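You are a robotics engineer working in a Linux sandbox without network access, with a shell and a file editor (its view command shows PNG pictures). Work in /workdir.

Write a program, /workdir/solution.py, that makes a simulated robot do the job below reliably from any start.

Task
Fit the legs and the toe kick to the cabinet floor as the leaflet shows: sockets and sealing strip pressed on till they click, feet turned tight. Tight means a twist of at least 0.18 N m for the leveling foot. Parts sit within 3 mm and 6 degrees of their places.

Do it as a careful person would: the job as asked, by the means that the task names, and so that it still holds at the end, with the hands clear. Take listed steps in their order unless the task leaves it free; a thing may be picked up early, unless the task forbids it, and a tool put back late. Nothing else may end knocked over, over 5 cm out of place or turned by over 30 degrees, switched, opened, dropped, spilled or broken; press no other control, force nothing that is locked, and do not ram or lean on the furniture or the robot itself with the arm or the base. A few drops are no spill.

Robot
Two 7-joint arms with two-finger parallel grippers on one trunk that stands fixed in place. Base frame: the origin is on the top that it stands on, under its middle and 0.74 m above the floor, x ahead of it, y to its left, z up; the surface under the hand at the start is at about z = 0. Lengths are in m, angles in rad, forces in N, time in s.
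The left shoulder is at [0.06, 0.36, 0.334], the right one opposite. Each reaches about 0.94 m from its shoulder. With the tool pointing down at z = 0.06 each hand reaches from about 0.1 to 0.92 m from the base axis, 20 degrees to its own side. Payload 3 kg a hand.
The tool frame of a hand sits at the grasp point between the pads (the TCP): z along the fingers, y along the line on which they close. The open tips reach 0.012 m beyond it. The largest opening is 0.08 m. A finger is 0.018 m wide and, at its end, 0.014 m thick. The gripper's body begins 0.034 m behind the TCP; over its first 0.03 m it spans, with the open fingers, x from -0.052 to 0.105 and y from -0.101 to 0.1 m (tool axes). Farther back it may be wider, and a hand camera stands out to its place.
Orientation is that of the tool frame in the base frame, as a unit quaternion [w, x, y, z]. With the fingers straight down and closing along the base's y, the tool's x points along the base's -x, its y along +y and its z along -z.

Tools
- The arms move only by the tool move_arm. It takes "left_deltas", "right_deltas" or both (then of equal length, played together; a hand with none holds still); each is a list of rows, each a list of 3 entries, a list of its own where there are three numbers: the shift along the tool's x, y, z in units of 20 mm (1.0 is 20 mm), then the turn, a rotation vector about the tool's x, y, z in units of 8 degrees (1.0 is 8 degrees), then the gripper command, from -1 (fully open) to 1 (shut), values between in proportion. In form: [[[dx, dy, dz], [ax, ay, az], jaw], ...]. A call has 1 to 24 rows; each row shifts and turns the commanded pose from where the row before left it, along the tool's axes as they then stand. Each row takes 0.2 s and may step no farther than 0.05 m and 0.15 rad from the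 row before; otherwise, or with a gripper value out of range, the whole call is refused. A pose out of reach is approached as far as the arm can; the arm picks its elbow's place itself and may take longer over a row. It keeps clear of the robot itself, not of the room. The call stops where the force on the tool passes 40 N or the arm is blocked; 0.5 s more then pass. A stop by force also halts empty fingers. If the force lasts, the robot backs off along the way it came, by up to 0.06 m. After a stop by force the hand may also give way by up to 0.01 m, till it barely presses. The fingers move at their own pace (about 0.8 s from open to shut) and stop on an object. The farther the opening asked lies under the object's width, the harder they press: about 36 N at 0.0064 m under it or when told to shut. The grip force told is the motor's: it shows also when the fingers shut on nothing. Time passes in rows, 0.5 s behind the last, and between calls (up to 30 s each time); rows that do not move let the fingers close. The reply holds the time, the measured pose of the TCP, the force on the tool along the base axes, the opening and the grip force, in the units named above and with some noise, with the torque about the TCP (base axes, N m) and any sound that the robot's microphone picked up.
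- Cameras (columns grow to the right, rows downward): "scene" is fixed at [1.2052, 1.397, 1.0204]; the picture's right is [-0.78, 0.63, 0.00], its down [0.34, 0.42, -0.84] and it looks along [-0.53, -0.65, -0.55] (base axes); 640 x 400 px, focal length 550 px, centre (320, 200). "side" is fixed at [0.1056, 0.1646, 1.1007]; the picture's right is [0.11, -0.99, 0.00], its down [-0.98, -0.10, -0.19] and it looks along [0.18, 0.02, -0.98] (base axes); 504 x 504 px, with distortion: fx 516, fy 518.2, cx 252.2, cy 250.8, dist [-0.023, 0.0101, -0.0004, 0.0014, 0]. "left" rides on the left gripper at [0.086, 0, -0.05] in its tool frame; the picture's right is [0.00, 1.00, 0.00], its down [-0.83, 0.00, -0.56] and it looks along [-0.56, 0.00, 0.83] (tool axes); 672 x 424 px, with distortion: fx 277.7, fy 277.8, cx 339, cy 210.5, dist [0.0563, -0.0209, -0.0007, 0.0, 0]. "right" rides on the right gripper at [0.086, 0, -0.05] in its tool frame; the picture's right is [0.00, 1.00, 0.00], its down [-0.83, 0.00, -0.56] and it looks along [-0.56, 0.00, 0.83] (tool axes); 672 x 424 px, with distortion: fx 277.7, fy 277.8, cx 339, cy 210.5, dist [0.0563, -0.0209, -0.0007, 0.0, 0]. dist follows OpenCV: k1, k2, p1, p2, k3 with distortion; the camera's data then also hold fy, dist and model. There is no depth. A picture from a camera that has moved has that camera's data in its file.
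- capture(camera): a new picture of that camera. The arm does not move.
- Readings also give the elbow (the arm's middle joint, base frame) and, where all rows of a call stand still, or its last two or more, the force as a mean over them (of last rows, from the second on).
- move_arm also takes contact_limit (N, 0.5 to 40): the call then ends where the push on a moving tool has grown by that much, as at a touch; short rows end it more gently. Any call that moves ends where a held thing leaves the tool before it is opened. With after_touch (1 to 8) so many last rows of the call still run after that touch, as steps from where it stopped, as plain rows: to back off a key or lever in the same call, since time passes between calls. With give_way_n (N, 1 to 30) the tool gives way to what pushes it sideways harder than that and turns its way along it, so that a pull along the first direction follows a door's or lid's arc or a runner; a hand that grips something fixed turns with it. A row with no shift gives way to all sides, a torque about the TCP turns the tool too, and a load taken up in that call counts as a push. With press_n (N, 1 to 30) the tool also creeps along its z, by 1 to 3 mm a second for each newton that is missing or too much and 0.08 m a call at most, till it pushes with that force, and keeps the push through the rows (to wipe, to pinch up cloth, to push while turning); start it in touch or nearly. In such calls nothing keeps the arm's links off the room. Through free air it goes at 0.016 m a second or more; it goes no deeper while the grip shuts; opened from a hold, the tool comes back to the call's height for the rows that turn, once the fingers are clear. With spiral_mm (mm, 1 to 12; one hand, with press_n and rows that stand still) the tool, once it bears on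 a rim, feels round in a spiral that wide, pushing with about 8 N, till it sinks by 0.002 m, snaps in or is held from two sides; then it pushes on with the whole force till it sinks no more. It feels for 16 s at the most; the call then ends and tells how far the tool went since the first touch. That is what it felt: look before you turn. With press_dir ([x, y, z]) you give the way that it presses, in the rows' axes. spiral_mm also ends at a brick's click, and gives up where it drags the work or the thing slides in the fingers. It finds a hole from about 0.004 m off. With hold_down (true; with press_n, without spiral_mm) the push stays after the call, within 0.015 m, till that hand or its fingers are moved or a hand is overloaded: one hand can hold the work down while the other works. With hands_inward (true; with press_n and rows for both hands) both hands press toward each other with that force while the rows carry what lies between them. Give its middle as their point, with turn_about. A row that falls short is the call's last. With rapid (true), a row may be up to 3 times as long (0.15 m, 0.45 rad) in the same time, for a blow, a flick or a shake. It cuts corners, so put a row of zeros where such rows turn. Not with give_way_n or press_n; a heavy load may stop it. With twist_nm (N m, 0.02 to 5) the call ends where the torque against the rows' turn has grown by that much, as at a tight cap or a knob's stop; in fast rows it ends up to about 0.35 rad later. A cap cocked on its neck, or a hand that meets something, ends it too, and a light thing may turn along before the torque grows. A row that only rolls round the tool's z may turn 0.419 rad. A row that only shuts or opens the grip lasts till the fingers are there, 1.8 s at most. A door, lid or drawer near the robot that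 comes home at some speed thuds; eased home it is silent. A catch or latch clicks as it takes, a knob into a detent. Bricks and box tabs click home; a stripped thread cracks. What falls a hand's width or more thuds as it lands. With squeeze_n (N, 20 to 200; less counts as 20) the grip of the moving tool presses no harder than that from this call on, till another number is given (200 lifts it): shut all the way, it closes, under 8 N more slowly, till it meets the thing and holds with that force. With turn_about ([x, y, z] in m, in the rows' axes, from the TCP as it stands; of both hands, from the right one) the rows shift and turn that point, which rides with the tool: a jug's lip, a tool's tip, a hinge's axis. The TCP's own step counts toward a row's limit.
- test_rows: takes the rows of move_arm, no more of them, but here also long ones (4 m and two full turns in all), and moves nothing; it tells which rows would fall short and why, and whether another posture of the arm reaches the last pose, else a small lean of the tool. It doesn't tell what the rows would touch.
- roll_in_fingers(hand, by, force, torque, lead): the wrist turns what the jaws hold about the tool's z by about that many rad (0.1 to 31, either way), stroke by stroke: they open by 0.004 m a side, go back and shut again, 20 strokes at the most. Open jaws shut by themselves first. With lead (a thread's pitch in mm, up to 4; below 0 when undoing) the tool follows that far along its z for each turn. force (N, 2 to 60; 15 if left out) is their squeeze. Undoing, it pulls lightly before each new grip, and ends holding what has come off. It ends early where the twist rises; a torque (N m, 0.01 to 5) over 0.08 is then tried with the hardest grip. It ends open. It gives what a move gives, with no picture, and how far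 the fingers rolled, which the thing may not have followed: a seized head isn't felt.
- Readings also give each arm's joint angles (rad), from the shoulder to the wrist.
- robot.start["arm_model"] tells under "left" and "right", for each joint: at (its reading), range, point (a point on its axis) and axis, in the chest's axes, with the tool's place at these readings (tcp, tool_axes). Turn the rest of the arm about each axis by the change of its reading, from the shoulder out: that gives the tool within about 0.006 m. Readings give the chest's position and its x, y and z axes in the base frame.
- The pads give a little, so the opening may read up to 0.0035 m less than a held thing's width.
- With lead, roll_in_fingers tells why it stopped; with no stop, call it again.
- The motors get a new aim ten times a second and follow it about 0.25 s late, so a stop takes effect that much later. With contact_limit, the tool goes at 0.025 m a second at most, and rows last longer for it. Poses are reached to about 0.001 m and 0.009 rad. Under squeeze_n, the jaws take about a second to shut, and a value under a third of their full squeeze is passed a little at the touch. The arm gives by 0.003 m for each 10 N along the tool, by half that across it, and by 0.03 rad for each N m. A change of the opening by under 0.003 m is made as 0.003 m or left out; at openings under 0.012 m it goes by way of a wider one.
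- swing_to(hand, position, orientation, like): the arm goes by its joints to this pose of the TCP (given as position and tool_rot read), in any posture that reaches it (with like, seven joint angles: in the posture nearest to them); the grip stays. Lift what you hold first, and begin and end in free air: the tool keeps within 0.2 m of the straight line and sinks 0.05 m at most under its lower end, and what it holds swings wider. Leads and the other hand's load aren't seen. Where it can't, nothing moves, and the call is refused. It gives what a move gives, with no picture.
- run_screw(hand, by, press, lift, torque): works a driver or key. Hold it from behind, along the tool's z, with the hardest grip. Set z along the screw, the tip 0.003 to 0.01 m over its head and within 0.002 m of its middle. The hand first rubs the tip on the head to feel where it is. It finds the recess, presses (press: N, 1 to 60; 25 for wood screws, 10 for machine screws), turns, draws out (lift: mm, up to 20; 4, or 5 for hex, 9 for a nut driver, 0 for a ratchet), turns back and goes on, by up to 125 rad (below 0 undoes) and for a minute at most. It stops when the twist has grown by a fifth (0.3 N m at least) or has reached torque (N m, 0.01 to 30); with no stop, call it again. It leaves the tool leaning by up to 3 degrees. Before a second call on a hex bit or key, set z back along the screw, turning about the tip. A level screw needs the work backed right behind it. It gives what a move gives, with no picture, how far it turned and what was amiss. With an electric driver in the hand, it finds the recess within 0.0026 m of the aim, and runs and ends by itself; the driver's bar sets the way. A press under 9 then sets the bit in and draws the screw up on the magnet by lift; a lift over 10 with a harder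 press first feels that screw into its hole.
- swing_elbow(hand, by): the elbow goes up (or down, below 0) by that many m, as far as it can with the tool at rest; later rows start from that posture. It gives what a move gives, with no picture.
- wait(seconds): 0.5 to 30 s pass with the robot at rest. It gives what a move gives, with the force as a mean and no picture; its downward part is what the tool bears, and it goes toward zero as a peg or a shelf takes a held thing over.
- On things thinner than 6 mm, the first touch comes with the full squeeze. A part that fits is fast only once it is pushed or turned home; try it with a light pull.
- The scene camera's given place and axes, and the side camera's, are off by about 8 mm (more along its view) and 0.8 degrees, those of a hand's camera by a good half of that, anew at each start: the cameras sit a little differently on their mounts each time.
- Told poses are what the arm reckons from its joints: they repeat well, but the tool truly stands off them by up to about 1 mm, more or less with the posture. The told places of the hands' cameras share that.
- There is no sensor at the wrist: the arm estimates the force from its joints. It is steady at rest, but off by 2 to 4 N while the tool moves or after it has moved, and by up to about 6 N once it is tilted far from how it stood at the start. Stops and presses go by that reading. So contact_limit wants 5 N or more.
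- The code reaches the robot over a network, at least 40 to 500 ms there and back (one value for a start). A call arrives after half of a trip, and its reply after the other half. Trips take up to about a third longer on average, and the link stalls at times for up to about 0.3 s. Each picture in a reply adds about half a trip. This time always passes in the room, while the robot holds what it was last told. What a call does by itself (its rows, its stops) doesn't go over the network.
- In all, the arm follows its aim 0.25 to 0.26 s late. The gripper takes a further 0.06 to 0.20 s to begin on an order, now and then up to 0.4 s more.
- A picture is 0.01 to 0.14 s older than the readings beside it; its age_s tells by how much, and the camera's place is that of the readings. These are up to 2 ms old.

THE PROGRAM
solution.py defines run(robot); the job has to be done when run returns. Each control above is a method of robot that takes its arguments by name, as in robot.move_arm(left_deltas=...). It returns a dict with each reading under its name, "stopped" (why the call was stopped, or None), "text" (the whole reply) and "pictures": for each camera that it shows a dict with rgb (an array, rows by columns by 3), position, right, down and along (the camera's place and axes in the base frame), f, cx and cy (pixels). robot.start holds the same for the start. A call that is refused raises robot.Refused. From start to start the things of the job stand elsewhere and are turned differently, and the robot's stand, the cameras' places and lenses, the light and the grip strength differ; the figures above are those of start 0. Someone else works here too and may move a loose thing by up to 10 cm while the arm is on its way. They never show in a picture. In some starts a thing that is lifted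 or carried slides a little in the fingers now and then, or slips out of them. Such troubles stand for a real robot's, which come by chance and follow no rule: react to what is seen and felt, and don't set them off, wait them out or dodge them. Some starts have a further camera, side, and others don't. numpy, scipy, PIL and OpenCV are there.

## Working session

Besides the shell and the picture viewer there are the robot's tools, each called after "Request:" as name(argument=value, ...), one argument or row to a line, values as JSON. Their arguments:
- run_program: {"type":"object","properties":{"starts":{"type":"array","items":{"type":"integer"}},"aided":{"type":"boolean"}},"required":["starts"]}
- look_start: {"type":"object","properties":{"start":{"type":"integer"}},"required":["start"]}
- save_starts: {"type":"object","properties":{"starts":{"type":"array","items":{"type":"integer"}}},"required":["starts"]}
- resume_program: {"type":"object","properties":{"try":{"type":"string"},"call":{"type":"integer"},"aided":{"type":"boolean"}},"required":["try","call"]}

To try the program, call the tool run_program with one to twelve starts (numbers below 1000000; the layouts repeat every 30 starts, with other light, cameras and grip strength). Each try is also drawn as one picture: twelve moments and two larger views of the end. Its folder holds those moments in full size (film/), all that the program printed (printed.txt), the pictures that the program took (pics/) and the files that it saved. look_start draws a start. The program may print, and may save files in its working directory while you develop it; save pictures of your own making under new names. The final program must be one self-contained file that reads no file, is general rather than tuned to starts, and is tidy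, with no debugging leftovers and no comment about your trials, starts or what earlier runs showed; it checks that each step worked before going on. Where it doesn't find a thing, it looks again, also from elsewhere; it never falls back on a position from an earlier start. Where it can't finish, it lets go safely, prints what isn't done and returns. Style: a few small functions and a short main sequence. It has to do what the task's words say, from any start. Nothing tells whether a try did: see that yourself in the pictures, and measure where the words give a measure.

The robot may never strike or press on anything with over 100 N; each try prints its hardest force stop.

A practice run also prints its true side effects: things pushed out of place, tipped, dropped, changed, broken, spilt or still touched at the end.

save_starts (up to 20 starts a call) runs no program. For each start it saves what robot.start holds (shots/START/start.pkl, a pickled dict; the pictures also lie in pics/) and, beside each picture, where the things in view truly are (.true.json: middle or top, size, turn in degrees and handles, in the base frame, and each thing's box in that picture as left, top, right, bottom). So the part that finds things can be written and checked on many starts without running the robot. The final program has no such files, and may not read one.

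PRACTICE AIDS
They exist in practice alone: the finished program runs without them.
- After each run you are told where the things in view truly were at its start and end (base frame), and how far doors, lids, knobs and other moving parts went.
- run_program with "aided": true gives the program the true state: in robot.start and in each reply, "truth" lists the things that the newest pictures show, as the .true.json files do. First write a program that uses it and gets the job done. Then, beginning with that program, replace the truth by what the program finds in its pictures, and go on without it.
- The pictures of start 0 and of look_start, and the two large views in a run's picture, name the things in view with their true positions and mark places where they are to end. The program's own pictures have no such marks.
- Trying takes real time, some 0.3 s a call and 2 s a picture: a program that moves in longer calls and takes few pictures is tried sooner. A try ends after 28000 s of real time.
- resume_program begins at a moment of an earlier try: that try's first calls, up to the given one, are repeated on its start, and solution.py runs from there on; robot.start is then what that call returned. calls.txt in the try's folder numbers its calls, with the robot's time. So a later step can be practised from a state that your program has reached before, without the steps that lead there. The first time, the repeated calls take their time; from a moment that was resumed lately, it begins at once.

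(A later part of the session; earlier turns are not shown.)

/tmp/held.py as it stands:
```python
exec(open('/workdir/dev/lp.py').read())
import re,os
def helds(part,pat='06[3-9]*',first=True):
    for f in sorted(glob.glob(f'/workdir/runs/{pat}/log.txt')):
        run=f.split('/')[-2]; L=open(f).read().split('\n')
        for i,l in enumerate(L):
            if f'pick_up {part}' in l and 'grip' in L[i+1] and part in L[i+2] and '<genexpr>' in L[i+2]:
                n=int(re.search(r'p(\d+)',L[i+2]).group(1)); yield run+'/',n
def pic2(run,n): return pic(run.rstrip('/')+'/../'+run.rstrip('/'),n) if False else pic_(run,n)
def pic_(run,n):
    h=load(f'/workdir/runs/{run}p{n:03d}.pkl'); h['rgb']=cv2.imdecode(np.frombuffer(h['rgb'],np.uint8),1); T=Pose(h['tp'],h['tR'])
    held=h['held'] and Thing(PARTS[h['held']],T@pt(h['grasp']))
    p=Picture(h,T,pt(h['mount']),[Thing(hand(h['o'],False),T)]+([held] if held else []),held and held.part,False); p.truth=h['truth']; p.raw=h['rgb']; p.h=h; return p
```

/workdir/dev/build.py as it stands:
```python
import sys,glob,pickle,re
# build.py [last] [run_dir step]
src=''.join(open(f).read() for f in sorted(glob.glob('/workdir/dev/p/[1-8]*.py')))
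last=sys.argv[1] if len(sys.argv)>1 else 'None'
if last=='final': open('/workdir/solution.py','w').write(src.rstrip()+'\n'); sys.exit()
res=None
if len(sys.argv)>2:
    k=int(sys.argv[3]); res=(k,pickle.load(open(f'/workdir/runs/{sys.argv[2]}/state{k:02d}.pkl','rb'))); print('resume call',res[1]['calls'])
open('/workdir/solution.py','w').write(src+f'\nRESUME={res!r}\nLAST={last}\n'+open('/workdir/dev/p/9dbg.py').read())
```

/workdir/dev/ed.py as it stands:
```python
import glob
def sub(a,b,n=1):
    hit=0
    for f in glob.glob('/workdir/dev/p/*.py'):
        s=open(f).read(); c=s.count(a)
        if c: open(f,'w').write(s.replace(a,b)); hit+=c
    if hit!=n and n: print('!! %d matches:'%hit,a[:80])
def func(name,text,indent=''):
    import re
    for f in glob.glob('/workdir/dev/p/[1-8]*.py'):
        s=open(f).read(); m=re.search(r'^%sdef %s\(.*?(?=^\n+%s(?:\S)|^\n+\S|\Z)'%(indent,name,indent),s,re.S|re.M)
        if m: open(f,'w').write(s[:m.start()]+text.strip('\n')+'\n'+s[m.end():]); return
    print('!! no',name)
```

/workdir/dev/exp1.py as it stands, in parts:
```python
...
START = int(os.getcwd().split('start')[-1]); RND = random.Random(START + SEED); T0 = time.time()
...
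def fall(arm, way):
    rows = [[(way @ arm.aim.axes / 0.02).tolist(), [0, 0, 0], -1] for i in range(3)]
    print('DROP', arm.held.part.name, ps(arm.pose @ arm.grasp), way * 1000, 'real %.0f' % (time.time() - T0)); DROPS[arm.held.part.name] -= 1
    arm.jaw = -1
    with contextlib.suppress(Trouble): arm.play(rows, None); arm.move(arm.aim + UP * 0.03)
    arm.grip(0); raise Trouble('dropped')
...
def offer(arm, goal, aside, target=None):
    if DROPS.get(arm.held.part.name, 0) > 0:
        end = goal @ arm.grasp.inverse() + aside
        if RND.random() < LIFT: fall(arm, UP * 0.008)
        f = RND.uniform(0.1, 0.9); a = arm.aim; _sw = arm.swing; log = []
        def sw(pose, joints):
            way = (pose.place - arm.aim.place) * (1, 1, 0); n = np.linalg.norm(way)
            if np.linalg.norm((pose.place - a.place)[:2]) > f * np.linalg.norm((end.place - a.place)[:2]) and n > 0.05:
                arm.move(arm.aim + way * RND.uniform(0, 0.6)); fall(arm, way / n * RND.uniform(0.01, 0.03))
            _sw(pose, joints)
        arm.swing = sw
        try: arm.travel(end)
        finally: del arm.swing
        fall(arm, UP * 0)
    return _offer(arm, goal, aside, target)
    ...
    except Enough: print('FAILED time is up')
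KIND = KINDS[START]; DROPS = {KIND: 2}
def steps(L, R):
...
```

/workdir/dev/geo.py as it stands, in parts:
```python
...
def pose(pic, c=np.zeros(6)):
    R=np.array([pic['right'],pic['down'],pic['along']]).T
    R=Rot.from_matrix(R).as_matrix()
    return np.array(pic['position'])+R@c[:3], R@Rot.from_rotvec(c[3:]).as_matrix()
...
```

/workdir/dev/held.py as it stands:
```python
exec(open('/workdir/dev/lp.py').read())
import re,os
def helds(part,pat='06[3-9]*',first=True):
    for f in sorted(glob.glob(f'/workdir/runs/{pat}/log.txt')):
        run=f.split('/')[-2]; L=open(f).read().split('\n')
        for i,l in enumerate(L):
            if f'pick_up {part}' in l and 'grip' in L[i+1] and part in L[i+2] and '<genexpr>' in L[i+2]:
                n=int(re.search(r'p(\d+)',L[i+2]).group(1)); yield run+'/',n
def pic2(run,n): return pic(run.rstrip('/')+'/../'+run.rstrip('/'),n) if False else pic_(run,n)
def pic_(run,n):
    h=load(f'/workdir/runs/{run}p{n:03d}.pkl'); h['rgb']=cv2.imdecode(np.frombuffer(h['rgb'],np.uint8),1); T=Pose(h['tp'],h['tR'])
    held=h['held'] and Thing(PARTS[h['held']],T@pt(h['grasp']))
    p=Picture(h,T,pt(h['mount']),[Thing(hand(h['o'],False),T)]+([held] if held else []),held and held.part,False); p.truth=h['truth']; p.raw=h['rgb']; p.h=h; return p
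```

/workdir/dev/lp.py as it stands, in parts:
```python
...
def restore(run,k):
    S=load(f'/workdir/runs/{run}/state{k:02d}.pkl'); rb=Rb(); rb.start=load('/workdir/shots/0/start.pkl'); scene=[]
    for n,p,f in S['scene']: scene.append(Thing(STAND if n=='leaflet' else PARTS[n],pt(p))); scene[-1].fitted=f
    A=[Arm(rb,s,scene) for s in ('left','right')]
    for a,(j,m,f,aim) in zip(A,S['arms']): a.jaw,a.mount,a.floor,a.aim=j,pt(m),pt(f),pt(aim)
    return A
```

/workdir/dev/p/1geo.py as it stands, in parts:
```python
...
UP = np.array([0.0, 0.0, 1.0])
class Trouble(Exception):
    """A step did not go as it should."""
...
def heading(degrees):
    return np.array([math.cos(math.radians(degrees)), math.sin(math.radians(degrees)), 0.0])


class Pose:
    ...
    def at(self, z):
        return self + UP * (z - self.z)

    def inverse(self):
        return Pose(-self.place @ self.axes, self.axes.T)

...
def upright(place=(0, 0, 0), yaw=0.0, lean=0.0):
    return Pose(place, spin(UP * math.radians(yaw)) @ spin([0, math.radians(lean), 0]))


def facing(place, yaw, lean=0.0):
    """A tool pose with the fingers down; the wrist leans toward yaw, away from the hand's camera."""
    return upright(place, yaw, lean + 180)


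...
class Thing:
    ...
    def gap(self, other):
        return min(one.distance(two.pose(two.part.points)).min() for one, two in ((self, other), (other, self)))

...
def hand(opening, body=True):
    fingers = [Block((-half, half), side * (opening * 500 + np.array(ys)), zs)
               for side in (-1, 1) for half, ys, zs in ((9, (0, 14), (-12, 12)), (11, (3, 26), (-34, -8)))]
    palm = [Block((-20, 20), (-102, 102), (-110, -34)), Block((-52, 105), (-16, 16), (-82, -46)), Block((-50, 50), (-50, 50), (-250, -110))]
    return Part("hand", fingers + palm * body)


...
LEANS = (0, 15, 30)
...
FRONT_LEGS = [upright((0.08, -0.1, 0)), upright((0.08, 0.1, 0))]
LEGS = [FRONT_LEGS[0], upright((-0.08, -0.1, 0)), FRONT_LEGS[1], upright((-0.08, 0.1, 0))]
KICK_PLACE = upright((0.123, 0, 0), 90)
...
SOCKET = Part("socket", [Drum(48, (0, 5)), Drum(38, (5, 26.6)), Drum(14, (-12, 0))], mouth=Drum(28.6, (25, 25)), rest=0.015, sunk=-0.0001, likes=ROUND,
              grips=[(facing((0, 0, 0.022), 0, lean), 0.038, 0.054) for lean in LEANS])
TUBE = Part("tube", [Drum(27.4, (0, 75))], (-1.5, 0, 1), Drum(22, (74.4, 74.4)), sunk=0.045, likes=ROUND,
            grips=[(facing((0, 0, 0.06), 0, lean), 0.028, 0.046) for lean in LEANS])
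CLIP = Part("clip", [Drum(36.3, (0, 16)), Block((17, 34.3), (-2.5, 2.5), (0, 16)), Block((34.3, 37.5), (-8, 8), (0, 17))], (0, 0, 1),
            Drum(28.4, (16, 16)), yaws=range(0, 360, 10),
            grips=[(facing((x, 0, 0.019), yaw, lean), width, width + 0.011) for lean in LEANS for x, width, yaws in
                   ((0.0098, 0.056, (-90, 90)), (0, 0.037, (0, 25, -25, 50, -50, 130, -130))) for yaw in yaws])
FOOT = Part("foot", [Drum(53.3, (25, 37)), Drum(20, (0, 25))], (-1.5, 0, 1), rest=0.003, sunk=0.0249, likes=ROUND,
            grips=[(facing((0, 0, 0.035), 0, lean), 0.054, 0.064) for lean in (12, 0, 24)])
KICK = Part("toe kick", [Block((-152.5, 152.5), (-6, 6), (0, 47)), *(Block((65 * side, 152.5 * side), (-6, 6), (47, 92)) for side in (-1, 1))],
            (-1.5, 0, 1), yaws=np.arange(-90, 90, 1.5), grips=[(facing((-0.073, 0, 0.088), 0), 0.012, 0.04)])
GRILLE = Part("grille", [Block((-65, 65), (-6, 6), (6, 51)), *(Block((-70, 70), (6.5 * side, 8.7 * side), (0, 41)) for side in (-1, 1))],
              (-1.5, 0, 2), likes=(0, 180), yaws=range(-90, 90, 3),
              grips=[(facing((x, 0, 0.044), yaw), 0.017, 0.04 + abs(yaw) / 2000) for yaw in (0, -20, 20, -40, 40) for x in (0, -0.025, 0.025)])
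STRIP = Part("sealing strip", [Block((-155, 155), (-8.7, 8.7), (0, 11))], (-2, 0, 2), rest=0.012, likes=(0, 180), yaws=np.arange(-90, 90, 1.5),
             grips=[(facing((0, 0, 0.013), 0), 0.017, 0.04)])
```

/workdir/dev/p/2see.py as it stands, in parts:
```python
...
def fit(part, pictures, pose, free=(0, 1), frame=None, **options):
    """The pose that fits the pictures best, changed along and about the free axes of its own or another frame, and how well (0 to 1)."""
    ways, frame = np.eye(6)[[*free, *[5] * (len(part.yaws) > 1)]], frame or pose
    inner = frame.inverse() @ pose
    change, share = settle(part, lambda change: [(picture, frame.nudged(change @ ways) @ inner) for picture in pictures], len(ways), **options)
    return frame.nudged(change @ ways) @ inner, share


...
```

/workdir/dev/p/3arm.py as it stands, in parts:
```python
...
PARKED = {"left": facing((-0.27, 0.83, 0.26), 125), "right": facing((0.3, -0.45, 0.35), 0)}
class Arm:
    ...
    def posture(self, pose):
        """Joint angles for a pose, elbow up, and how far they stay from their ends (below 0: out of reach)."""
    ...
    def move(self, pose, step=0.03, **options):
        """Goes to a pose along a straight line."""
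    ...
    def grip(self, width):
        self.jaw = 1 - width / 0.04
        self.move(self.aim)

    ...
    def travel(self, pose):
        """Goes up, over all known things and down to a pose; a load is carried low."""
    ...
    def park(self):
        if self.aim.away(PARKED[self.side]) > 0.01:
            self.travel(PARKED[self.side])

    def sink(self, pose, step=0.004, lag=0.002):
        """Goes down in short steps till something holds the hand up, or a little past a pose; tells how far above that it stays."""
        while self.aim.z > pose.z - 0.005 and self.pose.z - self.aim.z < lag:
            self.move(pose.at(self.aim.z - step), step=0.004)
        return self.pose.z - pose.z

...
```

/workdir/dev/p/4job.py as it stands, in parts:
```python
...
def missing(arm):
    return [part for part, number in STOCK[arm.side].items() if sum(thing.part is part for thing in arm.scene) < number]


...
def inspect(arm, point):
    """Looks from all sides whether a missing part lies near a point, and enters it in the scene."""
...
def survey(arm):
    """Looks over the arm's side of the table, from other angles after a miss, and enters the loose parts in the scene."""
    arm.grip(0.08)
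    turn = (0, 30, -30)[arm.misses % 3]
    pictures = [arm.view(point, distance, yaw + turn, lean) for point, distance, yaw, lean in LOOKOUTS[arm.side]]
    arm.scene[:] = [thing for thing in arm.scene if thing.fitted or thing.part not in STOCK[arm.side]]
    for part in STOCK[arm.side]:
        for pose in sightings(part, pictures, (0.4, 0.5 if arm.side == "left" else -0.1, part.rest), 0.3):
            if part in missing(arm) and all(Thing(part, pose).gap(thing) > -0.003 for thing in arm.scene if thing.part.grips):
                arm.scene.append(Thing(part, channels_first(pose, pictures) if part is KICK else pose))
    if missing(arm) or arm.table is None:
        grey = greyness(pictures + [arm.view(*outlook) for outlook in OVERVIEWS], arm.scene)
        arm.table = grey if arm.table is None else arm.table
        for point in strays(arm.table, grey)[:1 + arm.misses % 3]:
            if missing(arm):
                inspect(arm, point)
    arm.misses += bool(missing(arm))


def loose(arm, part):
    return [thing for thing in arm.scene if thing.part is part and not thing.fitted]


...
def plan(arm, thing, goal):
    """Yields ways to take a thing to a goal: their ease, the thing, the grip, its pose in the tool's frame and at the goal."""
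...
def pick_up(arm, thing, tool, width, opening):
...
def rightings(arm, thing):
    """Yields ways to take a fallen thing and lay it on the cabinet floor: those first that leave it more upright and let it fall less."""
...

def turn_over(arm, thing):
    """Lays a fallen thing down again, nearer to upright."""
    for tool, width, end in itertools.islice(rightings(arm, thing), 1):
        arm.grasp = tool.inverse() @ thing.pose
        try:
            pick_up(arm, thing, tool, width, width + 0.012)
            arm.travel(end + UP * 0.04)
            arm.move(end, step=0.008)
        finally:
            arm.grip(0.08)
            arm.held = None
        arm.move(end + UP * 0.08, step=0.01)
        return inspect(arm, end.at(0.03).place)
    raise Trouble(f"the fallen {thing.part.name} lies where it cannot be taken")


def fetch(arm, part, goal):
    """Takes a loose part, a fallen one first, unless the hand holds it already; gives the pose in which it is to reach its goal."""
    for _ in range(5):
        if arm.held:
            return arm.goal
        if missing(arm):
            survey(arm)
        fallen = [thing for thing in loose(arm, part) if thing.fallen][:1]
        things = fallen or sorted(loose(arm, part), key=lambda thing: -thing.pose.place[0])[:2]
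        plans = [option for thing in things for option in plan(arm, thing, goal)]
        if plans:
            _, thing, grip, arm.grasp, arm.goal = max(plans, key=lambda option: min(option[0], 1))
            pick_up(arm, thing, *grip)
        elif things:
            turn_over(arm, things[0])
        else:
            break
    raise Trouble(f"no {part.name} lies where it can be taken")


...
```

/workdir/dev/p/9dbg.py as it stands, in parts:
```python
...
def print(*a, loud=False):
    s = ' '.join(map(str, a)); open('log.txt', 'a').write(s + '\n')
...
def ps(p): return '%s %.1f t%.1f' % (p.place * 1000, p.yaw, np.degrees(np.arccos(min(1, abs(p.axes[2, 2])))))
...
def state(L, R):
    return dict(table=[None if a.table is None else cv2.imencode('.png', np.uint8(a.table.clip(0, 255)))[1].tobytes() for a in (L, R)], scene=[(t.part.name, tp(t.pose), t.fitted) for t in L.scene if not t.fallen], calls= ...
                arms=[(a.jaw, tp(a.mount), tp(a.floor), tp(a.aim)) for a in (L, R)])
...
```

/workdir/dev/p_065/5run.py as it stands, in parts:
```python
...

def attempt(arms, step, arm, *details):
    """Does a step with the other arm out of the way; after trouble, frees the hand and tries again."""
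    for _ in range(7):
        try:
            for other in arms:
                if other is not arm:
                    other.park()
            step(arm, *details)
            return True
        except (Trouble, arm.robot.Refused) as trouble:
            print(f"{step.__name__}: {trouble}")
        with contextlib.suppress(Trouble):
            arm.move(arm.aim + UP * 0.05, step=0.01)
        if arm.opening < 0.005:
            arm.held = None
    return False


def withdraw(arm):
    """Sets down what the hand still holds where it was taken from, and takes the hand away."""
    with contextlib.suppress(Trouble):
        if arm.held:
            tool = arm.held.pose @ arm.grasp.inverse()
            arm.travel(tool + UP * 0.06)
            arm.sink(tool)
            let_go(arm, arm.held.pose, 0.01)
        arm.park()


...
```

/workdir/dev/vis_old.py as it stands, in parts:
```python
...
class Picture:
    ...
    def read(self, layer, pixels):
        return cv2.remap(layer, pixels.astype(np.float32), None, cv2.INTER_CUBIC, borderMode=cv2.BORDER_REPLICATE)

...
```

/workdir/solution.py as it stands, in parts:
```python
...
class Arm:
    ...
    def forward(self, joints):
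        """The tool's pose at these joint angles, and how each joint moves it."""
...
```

```bash
cat /tmp/bash_jobs.1000/0eb61cc11caa/stdout /tmp/bash_jobs.1000/0eb61cc11caa/stderr
```

```text
58
socket 140 share pct [0.71 0.75 0.88 0.95] dz [-0.71  0.57  3.53]
    bad ('070_start7', 45) [ 0.95 14.46 17.7   0.  ]
tube 159 share pct [0.59 0.62 0.66 0.73] dz [-1.55 -0.32  2.83]
clip 83 share pct [0.4  0.73 0.8  0.9 ] dz [-2.64  0.36  2.5 ]
    bad ('070_start16', 37) [  0.65   5.85   2.97 173.  ]
foot 55 share pct [0.7  0.7  0.74 0.82] dz [-1.95  0.47  2.2 ]
    bad ('070_start19', 37) [ 0.64 -4.53 13.23 55.  ]
toe kick 12 share pct [0.83 0.83 0.85 0.88] dz [-1.61 -0.58  0.07]
grille 19 share pct [0.58 0.61 0.66 0.76] dz [-2.57 -0.74  2.23]
sealing strip 12 share pct [0.89 0.89 0.91 0.95] dz [-1.43 -0.32  0.22]

real	12m24.285s
user	22m1.404s
sys	0m1.176s
```

View /tmp/m.png

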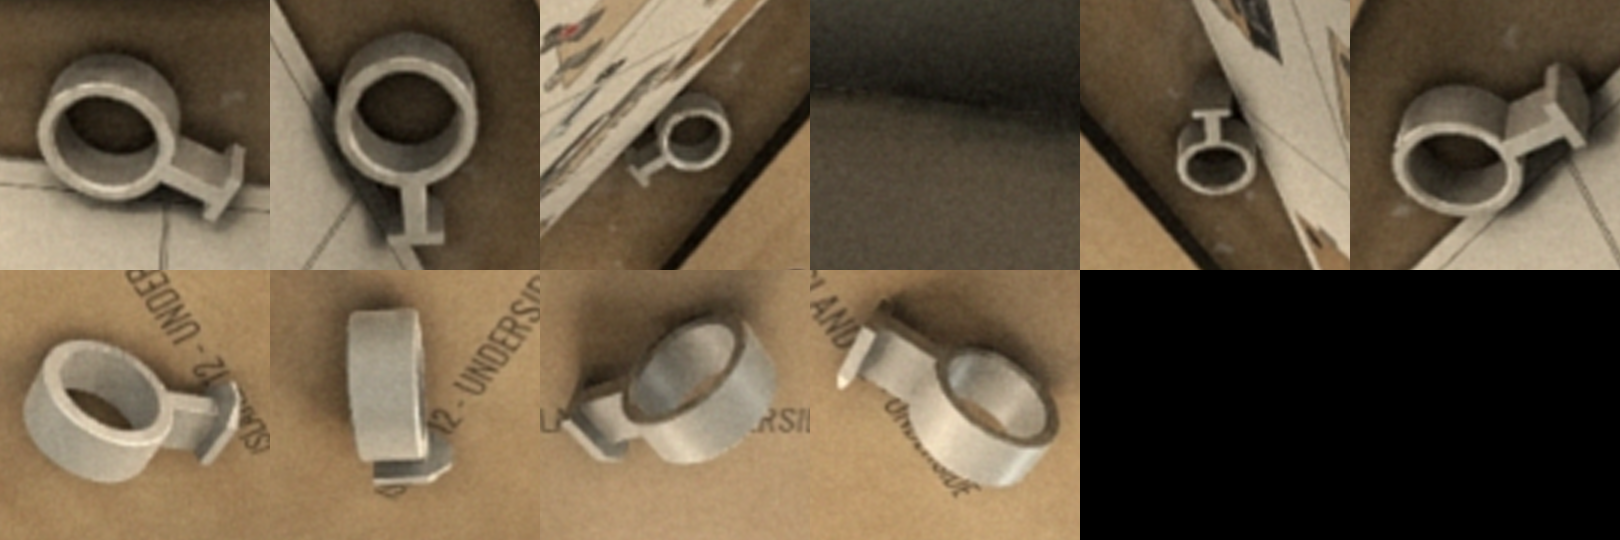

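```bash
cd /workdir/dev; python3 - <<'E'
from ed import *
sub('''            if part in missing(arm) and all(Thing(part, pose).gap(thing) > -0.003 for thing in arm.scene if thing.part.grips):
''','''            new = part in missing(arm) and all(Thing(part, pose).gap(thing) > -0.003 for thing in arm.scene if thing.part.grips)
            if new and abs(fit(part, pictures, pose, (0, 1, 2))[0].z - part.rest) < 0.004:
''')
E
cat > /tmp/t1.py <<'E'
exec(open('/workdir/dev/ly.py').read())
L,R=restore('065_start14/',2)
# tighten staging postures
for leg in LEGS:
    yaw = (112 if leg in FRONT_LEGS else 68 if leg.place[1] < 0 else 75); head = facing(R.floor(leg(UP * 0.097)), yaw + (35 if leg is LEGS[3] else 20), -15)
    print(R.posture(Pose(R.floor((-0.04, -0.2, 0.23)), head.axes)))
print(L.posture(L.floor @ facing((-0.083, 0.465, 0.2), 130, 88)), L.posture(PARKED['left']), R.posture(PARKED['right']))
# plans through a whole job
def go(arm,part,goal):
    t=time.time()
    things=sorted(loose(arm, part), key=lambda thing: -thing.pose.place[0])[:2]
    e,th,(tool,w,o),grasp,end=max([o for th in things for o in plan(arm,th,goal)],key=lambda o:min(o[0],1))
    g=end@grasp.inverse(); arm.scene.remove(th); arm.held=th; arm.grasp=grasp; arm.opening=w
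    arm.aim=tool+UP*0.03; arm.joints=arm.posture(tool+UP*0.07)[0]; log=[]
    arm.move=lambda p,**k: log.append('m%.0f'%(p.z*1000)); arm.swing=lambda p,j: log.append('s%.0f %s'%(p.z*1000,np.round(j,1)))
    arm.travel(g+UP*({SOCKET:0.047,TUBE:0.057,CLIP:0.083,FOOT:0.04,KICK:0.13,GRILLE:0.085,STRIP:0.045}[part])+heading(g.yaw)*0.035)
    print(part.name,'%.3f'%e,ps(tool),np.round(arm.joints,1),'->',ps(g),*log,'%.1fs'%(time.time()-t))
    arm.held=None; arm.scene.append(Thing(part,end,True))
for leg in LEGS: go(L,SOCKET,L.floor@leg)
for leg in LEGS: go(L,TUBE,L.floor@leg+UP*0.005)
for leg in FRONT_LEGS: go(L,CLIP,L.floor@leg+UP*0.032)
for leg in LEGS: go(R,FOOT,L.floor@leg+UP*0.07)
go(R,KICK,R.floor@KICK_PLACE); go(L,GRILLE,R.floor@KICK_PLACE+UP*0.041); go(R,STRIP,R.floor@KICK_PLACE+UP*0.084)
E
python3 /tmp/t1.py
```

```text
(array([ 0.93, -0.25, -0.03,  2.59,  0.36,  0.78, -1.66]), np.float64(0.4423704745677406))
(array([ 0.92, -0.31,  0.04,  2.71,  0.3 ,  0.54, -0.83]), np.float64(0.32348784589436974))
(array([ 0.93, -0.25, -0.03,  2.59,  0.36,  0.78, -1.66]), np.float64(0.4423704745677406))
(array([ 0.92, -0.29,  0.01,  2.66,  0.37,  0.66, -1.28]), np.float64(0.37683530780524377))
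(array([-1.23,  0.35, -0.24,  2.29,  0.89,  1.93,  0.33]), np.float64(0.7447294521403678)) (array([-2.18,  0.16, -0.  ,  2.06,  0.  ,  0.92, -0.  ]), np.float64(0.6793570240199758)) (array([-0.36, -1.01,  0.  ,  2.83,  0.  ,  1.32, -0.36]), np.float64(0.2053944586956371))
socket 1.036 [454.34 458.22  37.  ] -45.0 t0.0 [-0.2  0.1  0.   2.7  0.   0.4 -1. ] -> [421.17  94.38  40.  ] -142.9 t0.0 m140 s140 [ 0.7  0.   0.   2.6  0.   0.5 -1.8] m87 8.7s
socket 1.018 [389.07 458.76  37.  ] 82.5 t0.0 [-0.3 -0.1  0.   2.9  0.   0.3  1.1] -> [261.17  95.56  40.  ] 7.1 t0.0 m100 s100 [ 0.8 -0.   0.   2.9  0.   0.3  1. ] m87 10.5s
socket 1.019 [324.   459.17  37.  ] -52.5 t30.0 [-0.2 -0.1  0.   2.9 -0.7  0.7 -0.5] -> [422.65 294.37  40.  ] -7.9 t30.0 m100 s100 [ 0.2  0.3 -0.   2.3  0.   1.   0. ] m87 12.9s
socket 1.017 [259.09 459.59  37.  ] 52.5 t30.0 [-0.6 -0.2 -0.   2.9  0.2  0.9  0.2] -> [262.66 295.56  40.  ] -15.4 t30.0 m100 s100 [ 0.3 -0.1 -0.   2.8  0.   0.9  0. ] m87 7.0s
tube 1.043 [454.12 538.49  60.  ] -52.5 t0.0 [-0.4  0.1  0.   2.6  0.   0.5 -1.3] -> [421.17  94.38  83.  ] -142.9 t0.0 m160 s160 [ 0.7 -0.   0.   2.6  0.   0.6 -1.8] m140 11.1s
tube 1.037 [389.46 539.1   60.  ] -52.5 t0.0 [-0.5 -0.1  0.   2.8  0.   0.4 -1.4] -> [261.17  95.56  83.  ] -135.4 t0.0 m140 s140 [ 1.  -0.2  0.   2.9  0.   0.4 -1.3] m140 11.6s
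tube 1.026 [324.45 539.21  60.  ] 150.0 t0.0 [-1.3 -0.3  0.8  3.   0.5  0.4  1.7] -> [422.65 294.37  83.  ] -105.4 t0.0 m120 s140 [ 0.3 -0.1  0.   2.8  0.   0.4 -1.6] 21.7s
tube 0.916 [260.07 540.64  60.  ] 45.0 t30.0 [-0.7 -0.1 -0.   2.8  0.   1.   0. ] -> [262.66 295.56  83.  ] -15.4 t30.0 m120 s140 [ 0.3 -0.2 -0.   2.8  0.   1.   0. ] 15.8s
clip 1.024 [331.64 623.36  19.  ] 10.7 t0.0 [-0.8  0.1  0.   2.8 -0.   0.3 -0.6] -> [421.17  94.38  69.  ] -0.4 t0.0 m80 s152 [0.6 0.1 0.  2.5 0.  0.6 0.6] 1.6s
clip 1.019 [265.16 614.48  19.  ] 96.2 t15.0 [-0.9  0.  -0.   2.8  0.4  0.5  0.4] -> [432.45 294.3   69.  ] 89.6 t15.0 m80 s152 [ 0.  -0.1  0.   2.8  0.5  0.6  1.1] 1.2s
foot 1.044 [486.36 -60.33  38.  ] 45.0 t12.0 [ 0.6  0.4  0.   2.2 -0.   0.8 -0.1] -> [421.17  94.38 123.  ] 52.1 t12.0 m160 s163 [ 0.9  0.5  0.   1.8 -0.   1.1 -0. ] 8.6s
foot 1.041 [409.91 -60.24  38.  ] 52.5 t12.0 [ 0.7  0.2  0.   2.4 -0.1  0.7 -0.1] -> [261.17  95.56 123.  ] 67.1 t12.0 m140 s163 [ 1.2  0.3  0.   2.1 -0.   0.9 -0. ] 9.8s
foot 1.038 [332.81 -59.77  38.  ] 45.0 t12.0 [ 0.8  0.1 -0.   2.6  0.   0.7  0. ] -> [422.65 294.37 123.  ] -135.4 t12.0 m200 s200 [ 1.1  0.6  0.   1.7 -0.1  0.7 -2.8] m163 9.7s
foot 1.035 [255.38 -59.76  38.  ] 60.0 t12.0 [ 1.   0.   0.   2.7 -0.   0.6 -0. ] -> [262.66 295.56 123.  ] 74.6 t12.0 m180 s180 [ 1.3  0.9  0.   1.1 -0.   1.4 -0. ] m163 5.0s
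toe kick -0.004 [ 306.94 -149.78   88.  ] -0.2 t0.0 [ 0.7 -0.3  0.   3.   0.   0.5  0.7] -> [465.83 121.46 106.  ] 89.9 t0.0 m260 s260 [ 0.9  0.4  0.   1.7  0.   1.  -0.7] m236 2.3s
grille 1.039 [590.76 563.64  44.  ] 62.2 t0.0 [-0.4  0.4  0.   2.2  0.   0.6  0.7] -> [465.99 194.46 103.  ] -90.1 t0.0 m300 s300 [ 0.5 -0.2  0.   2.4  0.   1.  -1.1] m188 3.3s
sealing strip 1.027 [ 379.94 -215.12   25.  ] 179.8 t0.0 [ 0.4 -0.   0.   2.9 -0.   0.3 -2.7] -> [465.99 194.46 115.  ] 89.9 t0.0 m180 s180 [ 1.   0.7  0.   1.5  0.   1.  -0.6] m160 1.4s
```

```bash
cd /workdir/dev; grep -h -A1 "^STEP 26" ../runs/06[35]*/log.txt | grep pick | cut -c1-100 | awk '{print $(NF-4),$NF}' | tr '\n' ';'; echo; grep -h -A1 "^STEP \(28\|30\|10\|11\) " ../runs/06[35]*/log.txt | grep pick | awk '{print $(NF-4),$NF}' | sort | uniq -c; cat > /tmp/t2.py <<'E'
exec(open('/workdir/dev/ly.py').read())
L,R=restore('065_start14/',26)
g=R.floor@KICK_PLACE+R.floor.axes[:,0]*-0.0017; h=Thing(hand(0.022),g@KICK.grips[0][0])
print(sorted((round(h.gap(t)*1000,1),t.part.name) for t in R.scene)[:4])
L,R=restore('065_start14/',10)
for c in loose(L,CLIP): L.scene.remove(c)
from multiprocessing import Pool
G=[(x,y,yaw) for x,y in ((0.116,0.488),(0.1,0.5),(0.16,0.45),(0.07,0.54),(0.13,0.62),(0.2,0.45),(0.2,0.66),(0.55,0.5)) for yaw in (-25,0,25)]
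def go(i):
    x,y,yaw=G[i]; th=Thing(CLIP,upright((x,y,0),yaw)); L.scene.append(th); out=[]
    for leans in ((0,15,30),(45,60)):
        CLIP.grips=[(facing((x, 0, 0.019), yaw, lean), width, width + 0.011) for lean in leans for x, width, yaws in ((0.0098, 0.056, (-90, 90)), (0, 0.037, (0, 25, -25, 50, -50, 130, -130))) for yaw in yaws]
        out.append([round(max([o[0] for o in plan(L,th,L.floor@leg+UP*0.032)],default=-99),2) for leg in FRONT_LEGS])
    r=next(rightings(L,th),None); L.scene.remove(th)
    return G[i],out,r and (ps(r[0]),ps(r[2]))
with Pool(2) as p:
    for o in p.map(go,range(len(G))): print(*o)
E
time OMP_NUM_THREADS=1 python3 /tmp/t2.py
```

```text
0.84 -0.00;0.83 -0.00;0.83 -0.00;0.84 -0.00;0.83 -0.00;0.84 -0.00;0.85 -0.00;0.85 -0.00;0.85 -0.00;0.83 -0.00;0.82 -0.00;0.85 -0.00;0.82 -0.00;0.83 -0.00;0.85 -0.00;0.83 -0.00;0.83 -0.00;0.85 -0.00;
      8 1.01 1.01
     11 1.01 1.02
     11 1.02 1.01
     28 1.02 1.02
     13 1.03 1.02
[(np.float64(-4.0), 'foot'), (np.float64(7.0), 'leaflet'), (np.float64(8.4), 'tube'), (np.float64(27.0), 'clip')]
(0.116, 0.488, -25) [[-99, -99], [np.float64(0.37), np.float64(0.37)]] None
(0.116, 0.488, 0) [[-99, -99], [np.float64(0.27), np.float64(0.27)]] None
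(0.116, 0.488, 25) [[-99, -99], [np.float64(0.34), np.float64(0.34)]] None
(0.1, 0.5, -25) [[-99, -99], [np.float64(0.5), np.float64(0.5)]] ('[110.3  498.31  21.83] 60.0 t45.0', '[341.91 194.97  45.72] 59.6 t30.0')
(0.1, 0.5, 0) [[-99, -99], [np.float64(0.5), np.float64(0.5)]] ('[109.8  502.83  21.83] 90.0 t45.0', '[341.91 194.97  45.51] 59.6 t30.0')
(0.1, 0.5, 25) [[-99, -99], [np.float64(0.55), np.float64(0.55)]] None
(0.16, 0.45, -25) [[-99, -99], [np.float64(0.1), np.float64(0.1)]] None
(0.16, 0.45, 0) [[-99, -99], [np.float64(0.18), np.float64(0.18)]] None
(0.16, 0.45, 25) [[-99, -99], [np.float64(-0.01), np.float64(0.18)]] None
(0.07, 0.54, -25) [[-99, -99], [np.float64(1.02), np.float64(1.02)]] ('[ 80.3  538.31  21.83] 60.0 t45.0', '[341.91 194.97  45.72] 59.6 t30.0')
(0.07, 0.54, 0) [[-99, -99], [np.float64(1.02), np.float64(1.02)]] ('[ 79.8  542.83  21.83] 90.0 t45.0', '[341.91 194.97  45.51] 59.6 t30.0')
(0.07, 0.54, 25) [[-99, -99], [np.float64(1.02), np.float64(1.02)]] ('[ 77.47 546.59  21.83] 120.0 t45.0', '[341.91 194.97  45.28] 59.6 t30.0')
(0.13, 0.62, -25) [[np.float64(0.93), np.float64(0.9)], [np.float64(1.02), np.float64(1.02)]] ('[139.62 616.63  22.86] -120.0 t15.0', '[341.91 194.97  41.86] -150.4 t15.0')
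(0.13, 0.62, 0) [[np.float64(0.93), np.float64(0.95)], [np.float64(1.02), np.float64(1.02)]] ('[139.8  621.04  22.86] -90.0 t15.0', '[341.91 194.97  41.86] -150.4 t15.0')
(0.13, 0.62, 25) [[np.float64(0.94), np.float64(1.01)], [np.float64(1.02), np.float64(1.02)]] ('[134.12 626.89  23.  ] -120.0 t0.0', '[341.91 194.97  42.  ] 89.6 t0.0')
(0.2, 0.45, -25) [[-99, -99], [np.float64(0.26), np.float64(0.26)]] None
(0.2, 0.45, 0) [[-99, -99], [np.float64(-0.01), np.float64(0.26)]] None
(0.2, 0.45, 25) [[-99, -99], [np.float64(0.26), np.float64(-0.0)]] None
(0.2, 0.66, -25) [[np.float64(1.02), np.float64(1.02)], [np.float64(1.02), np.float64(1.02)]] ('[207.85 660.11  22.86] -0.0 t15.0', '[341.91 194.97  41.86] -150.4 t15.0')
(0.2, 0.66, 0) [[np.float64(1.02), np.float64(1.02)], [np.float64(1.02), np.float64(1.02)]] ('[209.8 660.   23. ] -0.0 t0.0', '[341.91 194.97  42.  ] 89.6 t0.0')
(0.2, 0.66, 25) [[np.float64(1.02), np.float64(1.02)], [np.float64(1.02), np.float64(1.02)]] ('[207.85 659.89  22.86] -0.0 t15.0', '[341.91 194.97  41.86] -150.4 t15.0')
(0.55, 0.5, -25) [[-99, -99], [-99, -99]] None
(0.55, 0.5, 0) [[-99, -99], [-99, -99]] None
(0.55, 0.5, 25) [[-99, -99], [-99, -99]] None
real	1m11.994s
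user	2m18.290s
sys	0m0.159s
```

```bash
cd /workdir/dev; python3 - <<'E'
from ed import *
sub("width, width + 0.011) for lean in LEANS for x","width, width + 0.011) for lean in (*LEANS, 45, 60) for x")
sub("for option in plan(arm, thing, goal)]","for option in plan(arm, thing, goal) if option[0] > -0.01]")
sub('''        if arm.held:
            return arm.goal
''','''        if arm.held and arm.goal:
            return arm.goal
        put_back(arm)
''')
func('turn_over','''
def turn_over(arm, thing):
    """Lays a thing that cannot be fitted from where it lies on the cabinet floor, nearer to upright."""
    for tool, width, end in itertools.islice(rightings(arm, thing), 1):
        arm.grasp, arm.goal = tool.inverse() @ thing.pose, None
        pick_up(arm, thing, tool, width, width + 0.012)
        arm.travel(end + UP * 0.04)
        arm.move(end, step=0.008)
        arm.grip(0.08)
        arm.held = None
        arm.move(end + UP * 0.08, step=0.01)
        return inspect(arm, end.at(0.03).place)
    raise Trouble(f"the {thing.part.name} lies where it cannot be taken")
''')
func('let_go','''
def let_go(arm, goal, spare=0.014, done=True):
    """Leaves the held thing at its goal."""
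    arm.grip(min(0.08, arm.opening + spare))
    arm.held.pose, arm.held.fitted = goal, done
    arm.scene.append(arm.held)
    arm.held = None
    arm.move(arm.aim + UP * 0.05, step=0.01)


def put_back(arm):
    """Sets down what the hand holds where it was taken from."""
    if arm.held:
        tool = arm.held.pose @ arm.grasp.inverse()
        arm.travel(tool + UP * 0.06)
        arm.sink(tool)
        let_go(arm, arm.held.pose, 0.01, done=False)
''')
func('attempt','''
def attempt(arms, step, arm, *details):
    """Does a step with the other arm out of the way; after trouble, frees the hand and tries again, at times with a new grip."""
    for count in range(1, 9):
        try:
            for other in arms:
                if other is not arm:
                    other.park()
            step(arm, *details)
            return True
        except (Trouble, arm.robot.Refused) as trouble:
            print(f"{step.__name__}: {trouble}")
        if arm.opening < 0.005:
            arm.held = None
        with contextlib.suppress(Trouble):
            arm.move(arm.aim + UP * 0.05, step=0.01)
            if count == 5:
                put_back(arm)
    return False
''')
func('withdraw','''
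def withdraw(arm):
    with contextlib.suppress(Trouble):
        put_back(arm)
        arm.park()
''')
sub("for t in L.scene if not t.fallen]","for t in L.scene if t.fitted or not t.fallen]")
E
sed -n '/def attempt/,/def steps/p' p/5run.py
```

```text
def attempt(arms, step, arm, *details):
    """Does a step with the other arm out of the way; after trouble, frees the hand and tries again, at times with a new grip."""
    for count in range(1, 9):
        try:
            for other in arms:
                if other is not arm:
                    other.park()
            step(arm, *details)
            return True
        except (Trouble, arm.robot.Refused) as trouble:
            print(f"{step.__name__}: {trouble}")
        if arm.opening < 0.005:
            arm.held = None
        with contextlib.suppress(Trouble):
            arm.move(arm.aim + UP * 0.05, step=0.01)
            if count == 5:
                put_back(arm)
    return False


def withdraw(arm):
    with contextlib.suppress(Trouble):
        put_back(arm)
        arm.park()


def steps(left, right):
```

```bash
cd /workdir/dev; python3 - <<'E'
from ed import *
sub('''        if arm.opening < 0.005:
            arm.held = None
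        with contextlib.suppress(Trouble):
            arm.move(arm.aim + UP * 0.05, step=0.01)
            if count == 5:
                put_back(arm)
''','''        with contextlib.suppress(Trouble):
            arm.move(arm.aim + UP * 0.05, step=0.01)
        if arm.opening < 0.005:
            arm.held = None
        if count == 5:
            withdraw(arm)
''')
s=open('exp1.py').read()
s=s[:s.index("KIND = KINDS[START]")]+'''KIND, SKIP = KINDS.get(START, (None, 0)); DROPS = {KIND: 1}; SKIP = [SKIP]
if KIND == 'spiral':
    old = Thing.__init__
    def init(self, *a, **k):
        old(self, *a, **k)
        if self.part in (SOCKET, TUBE, CLIP, FOOT): self.nudges = itertools.chain([heading(RND.uniform(0, 360)) * RND.uniform(0.0015, 0.003)], self.nudges)
    Thing.__init__ = init
'''
s=s.replace("    if DROPS.get(arm.held.part.name, 0) > 0:\n","    if DROPS.get(arm.held.part.name, 0) > 0: SKIP[0] -= 1\n    if DROPS.get(arm.held.part.name, 0) > 0 and SKIP[0] < 0:\n")
s=s.replace('''            if np.linalg.norm((pose.place - a.place)[:2]) > f * np.linalg.norm((end.place - a.place)[:2]) and n > 0.05:
                arm.move(arm.aim + way * RND.uniform(0, 0.6)); fall(arm, way / n * RND.uniform(0.01, 0.03))
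            _sw(pose, joints)
''','''            j = arm.joints * (1 - f) + joints * f; _sw(arm.forward(j)[0], j); fall(arm, way / n * RND.uniform(0.01, 0.03))
''')
open('exp1.py','w').write(s)
E
python3 build.py None; cat >> ../solution.py <<'E'
SEED=1; LIMIT=3300; LIFT=0.0
KINDS={1:('socket',1),5:('socket',3),10:('tube',0),13:('tube',2),16:('clip',1),19:('foot',1),3:('spiral',0),6:('spiral',0)}
E
cat exp1.py >> ../solution.py;  python3 -c "compile(open('/workdir/solution.py').read(),'s','exec')"
```

```text
(no output)
```

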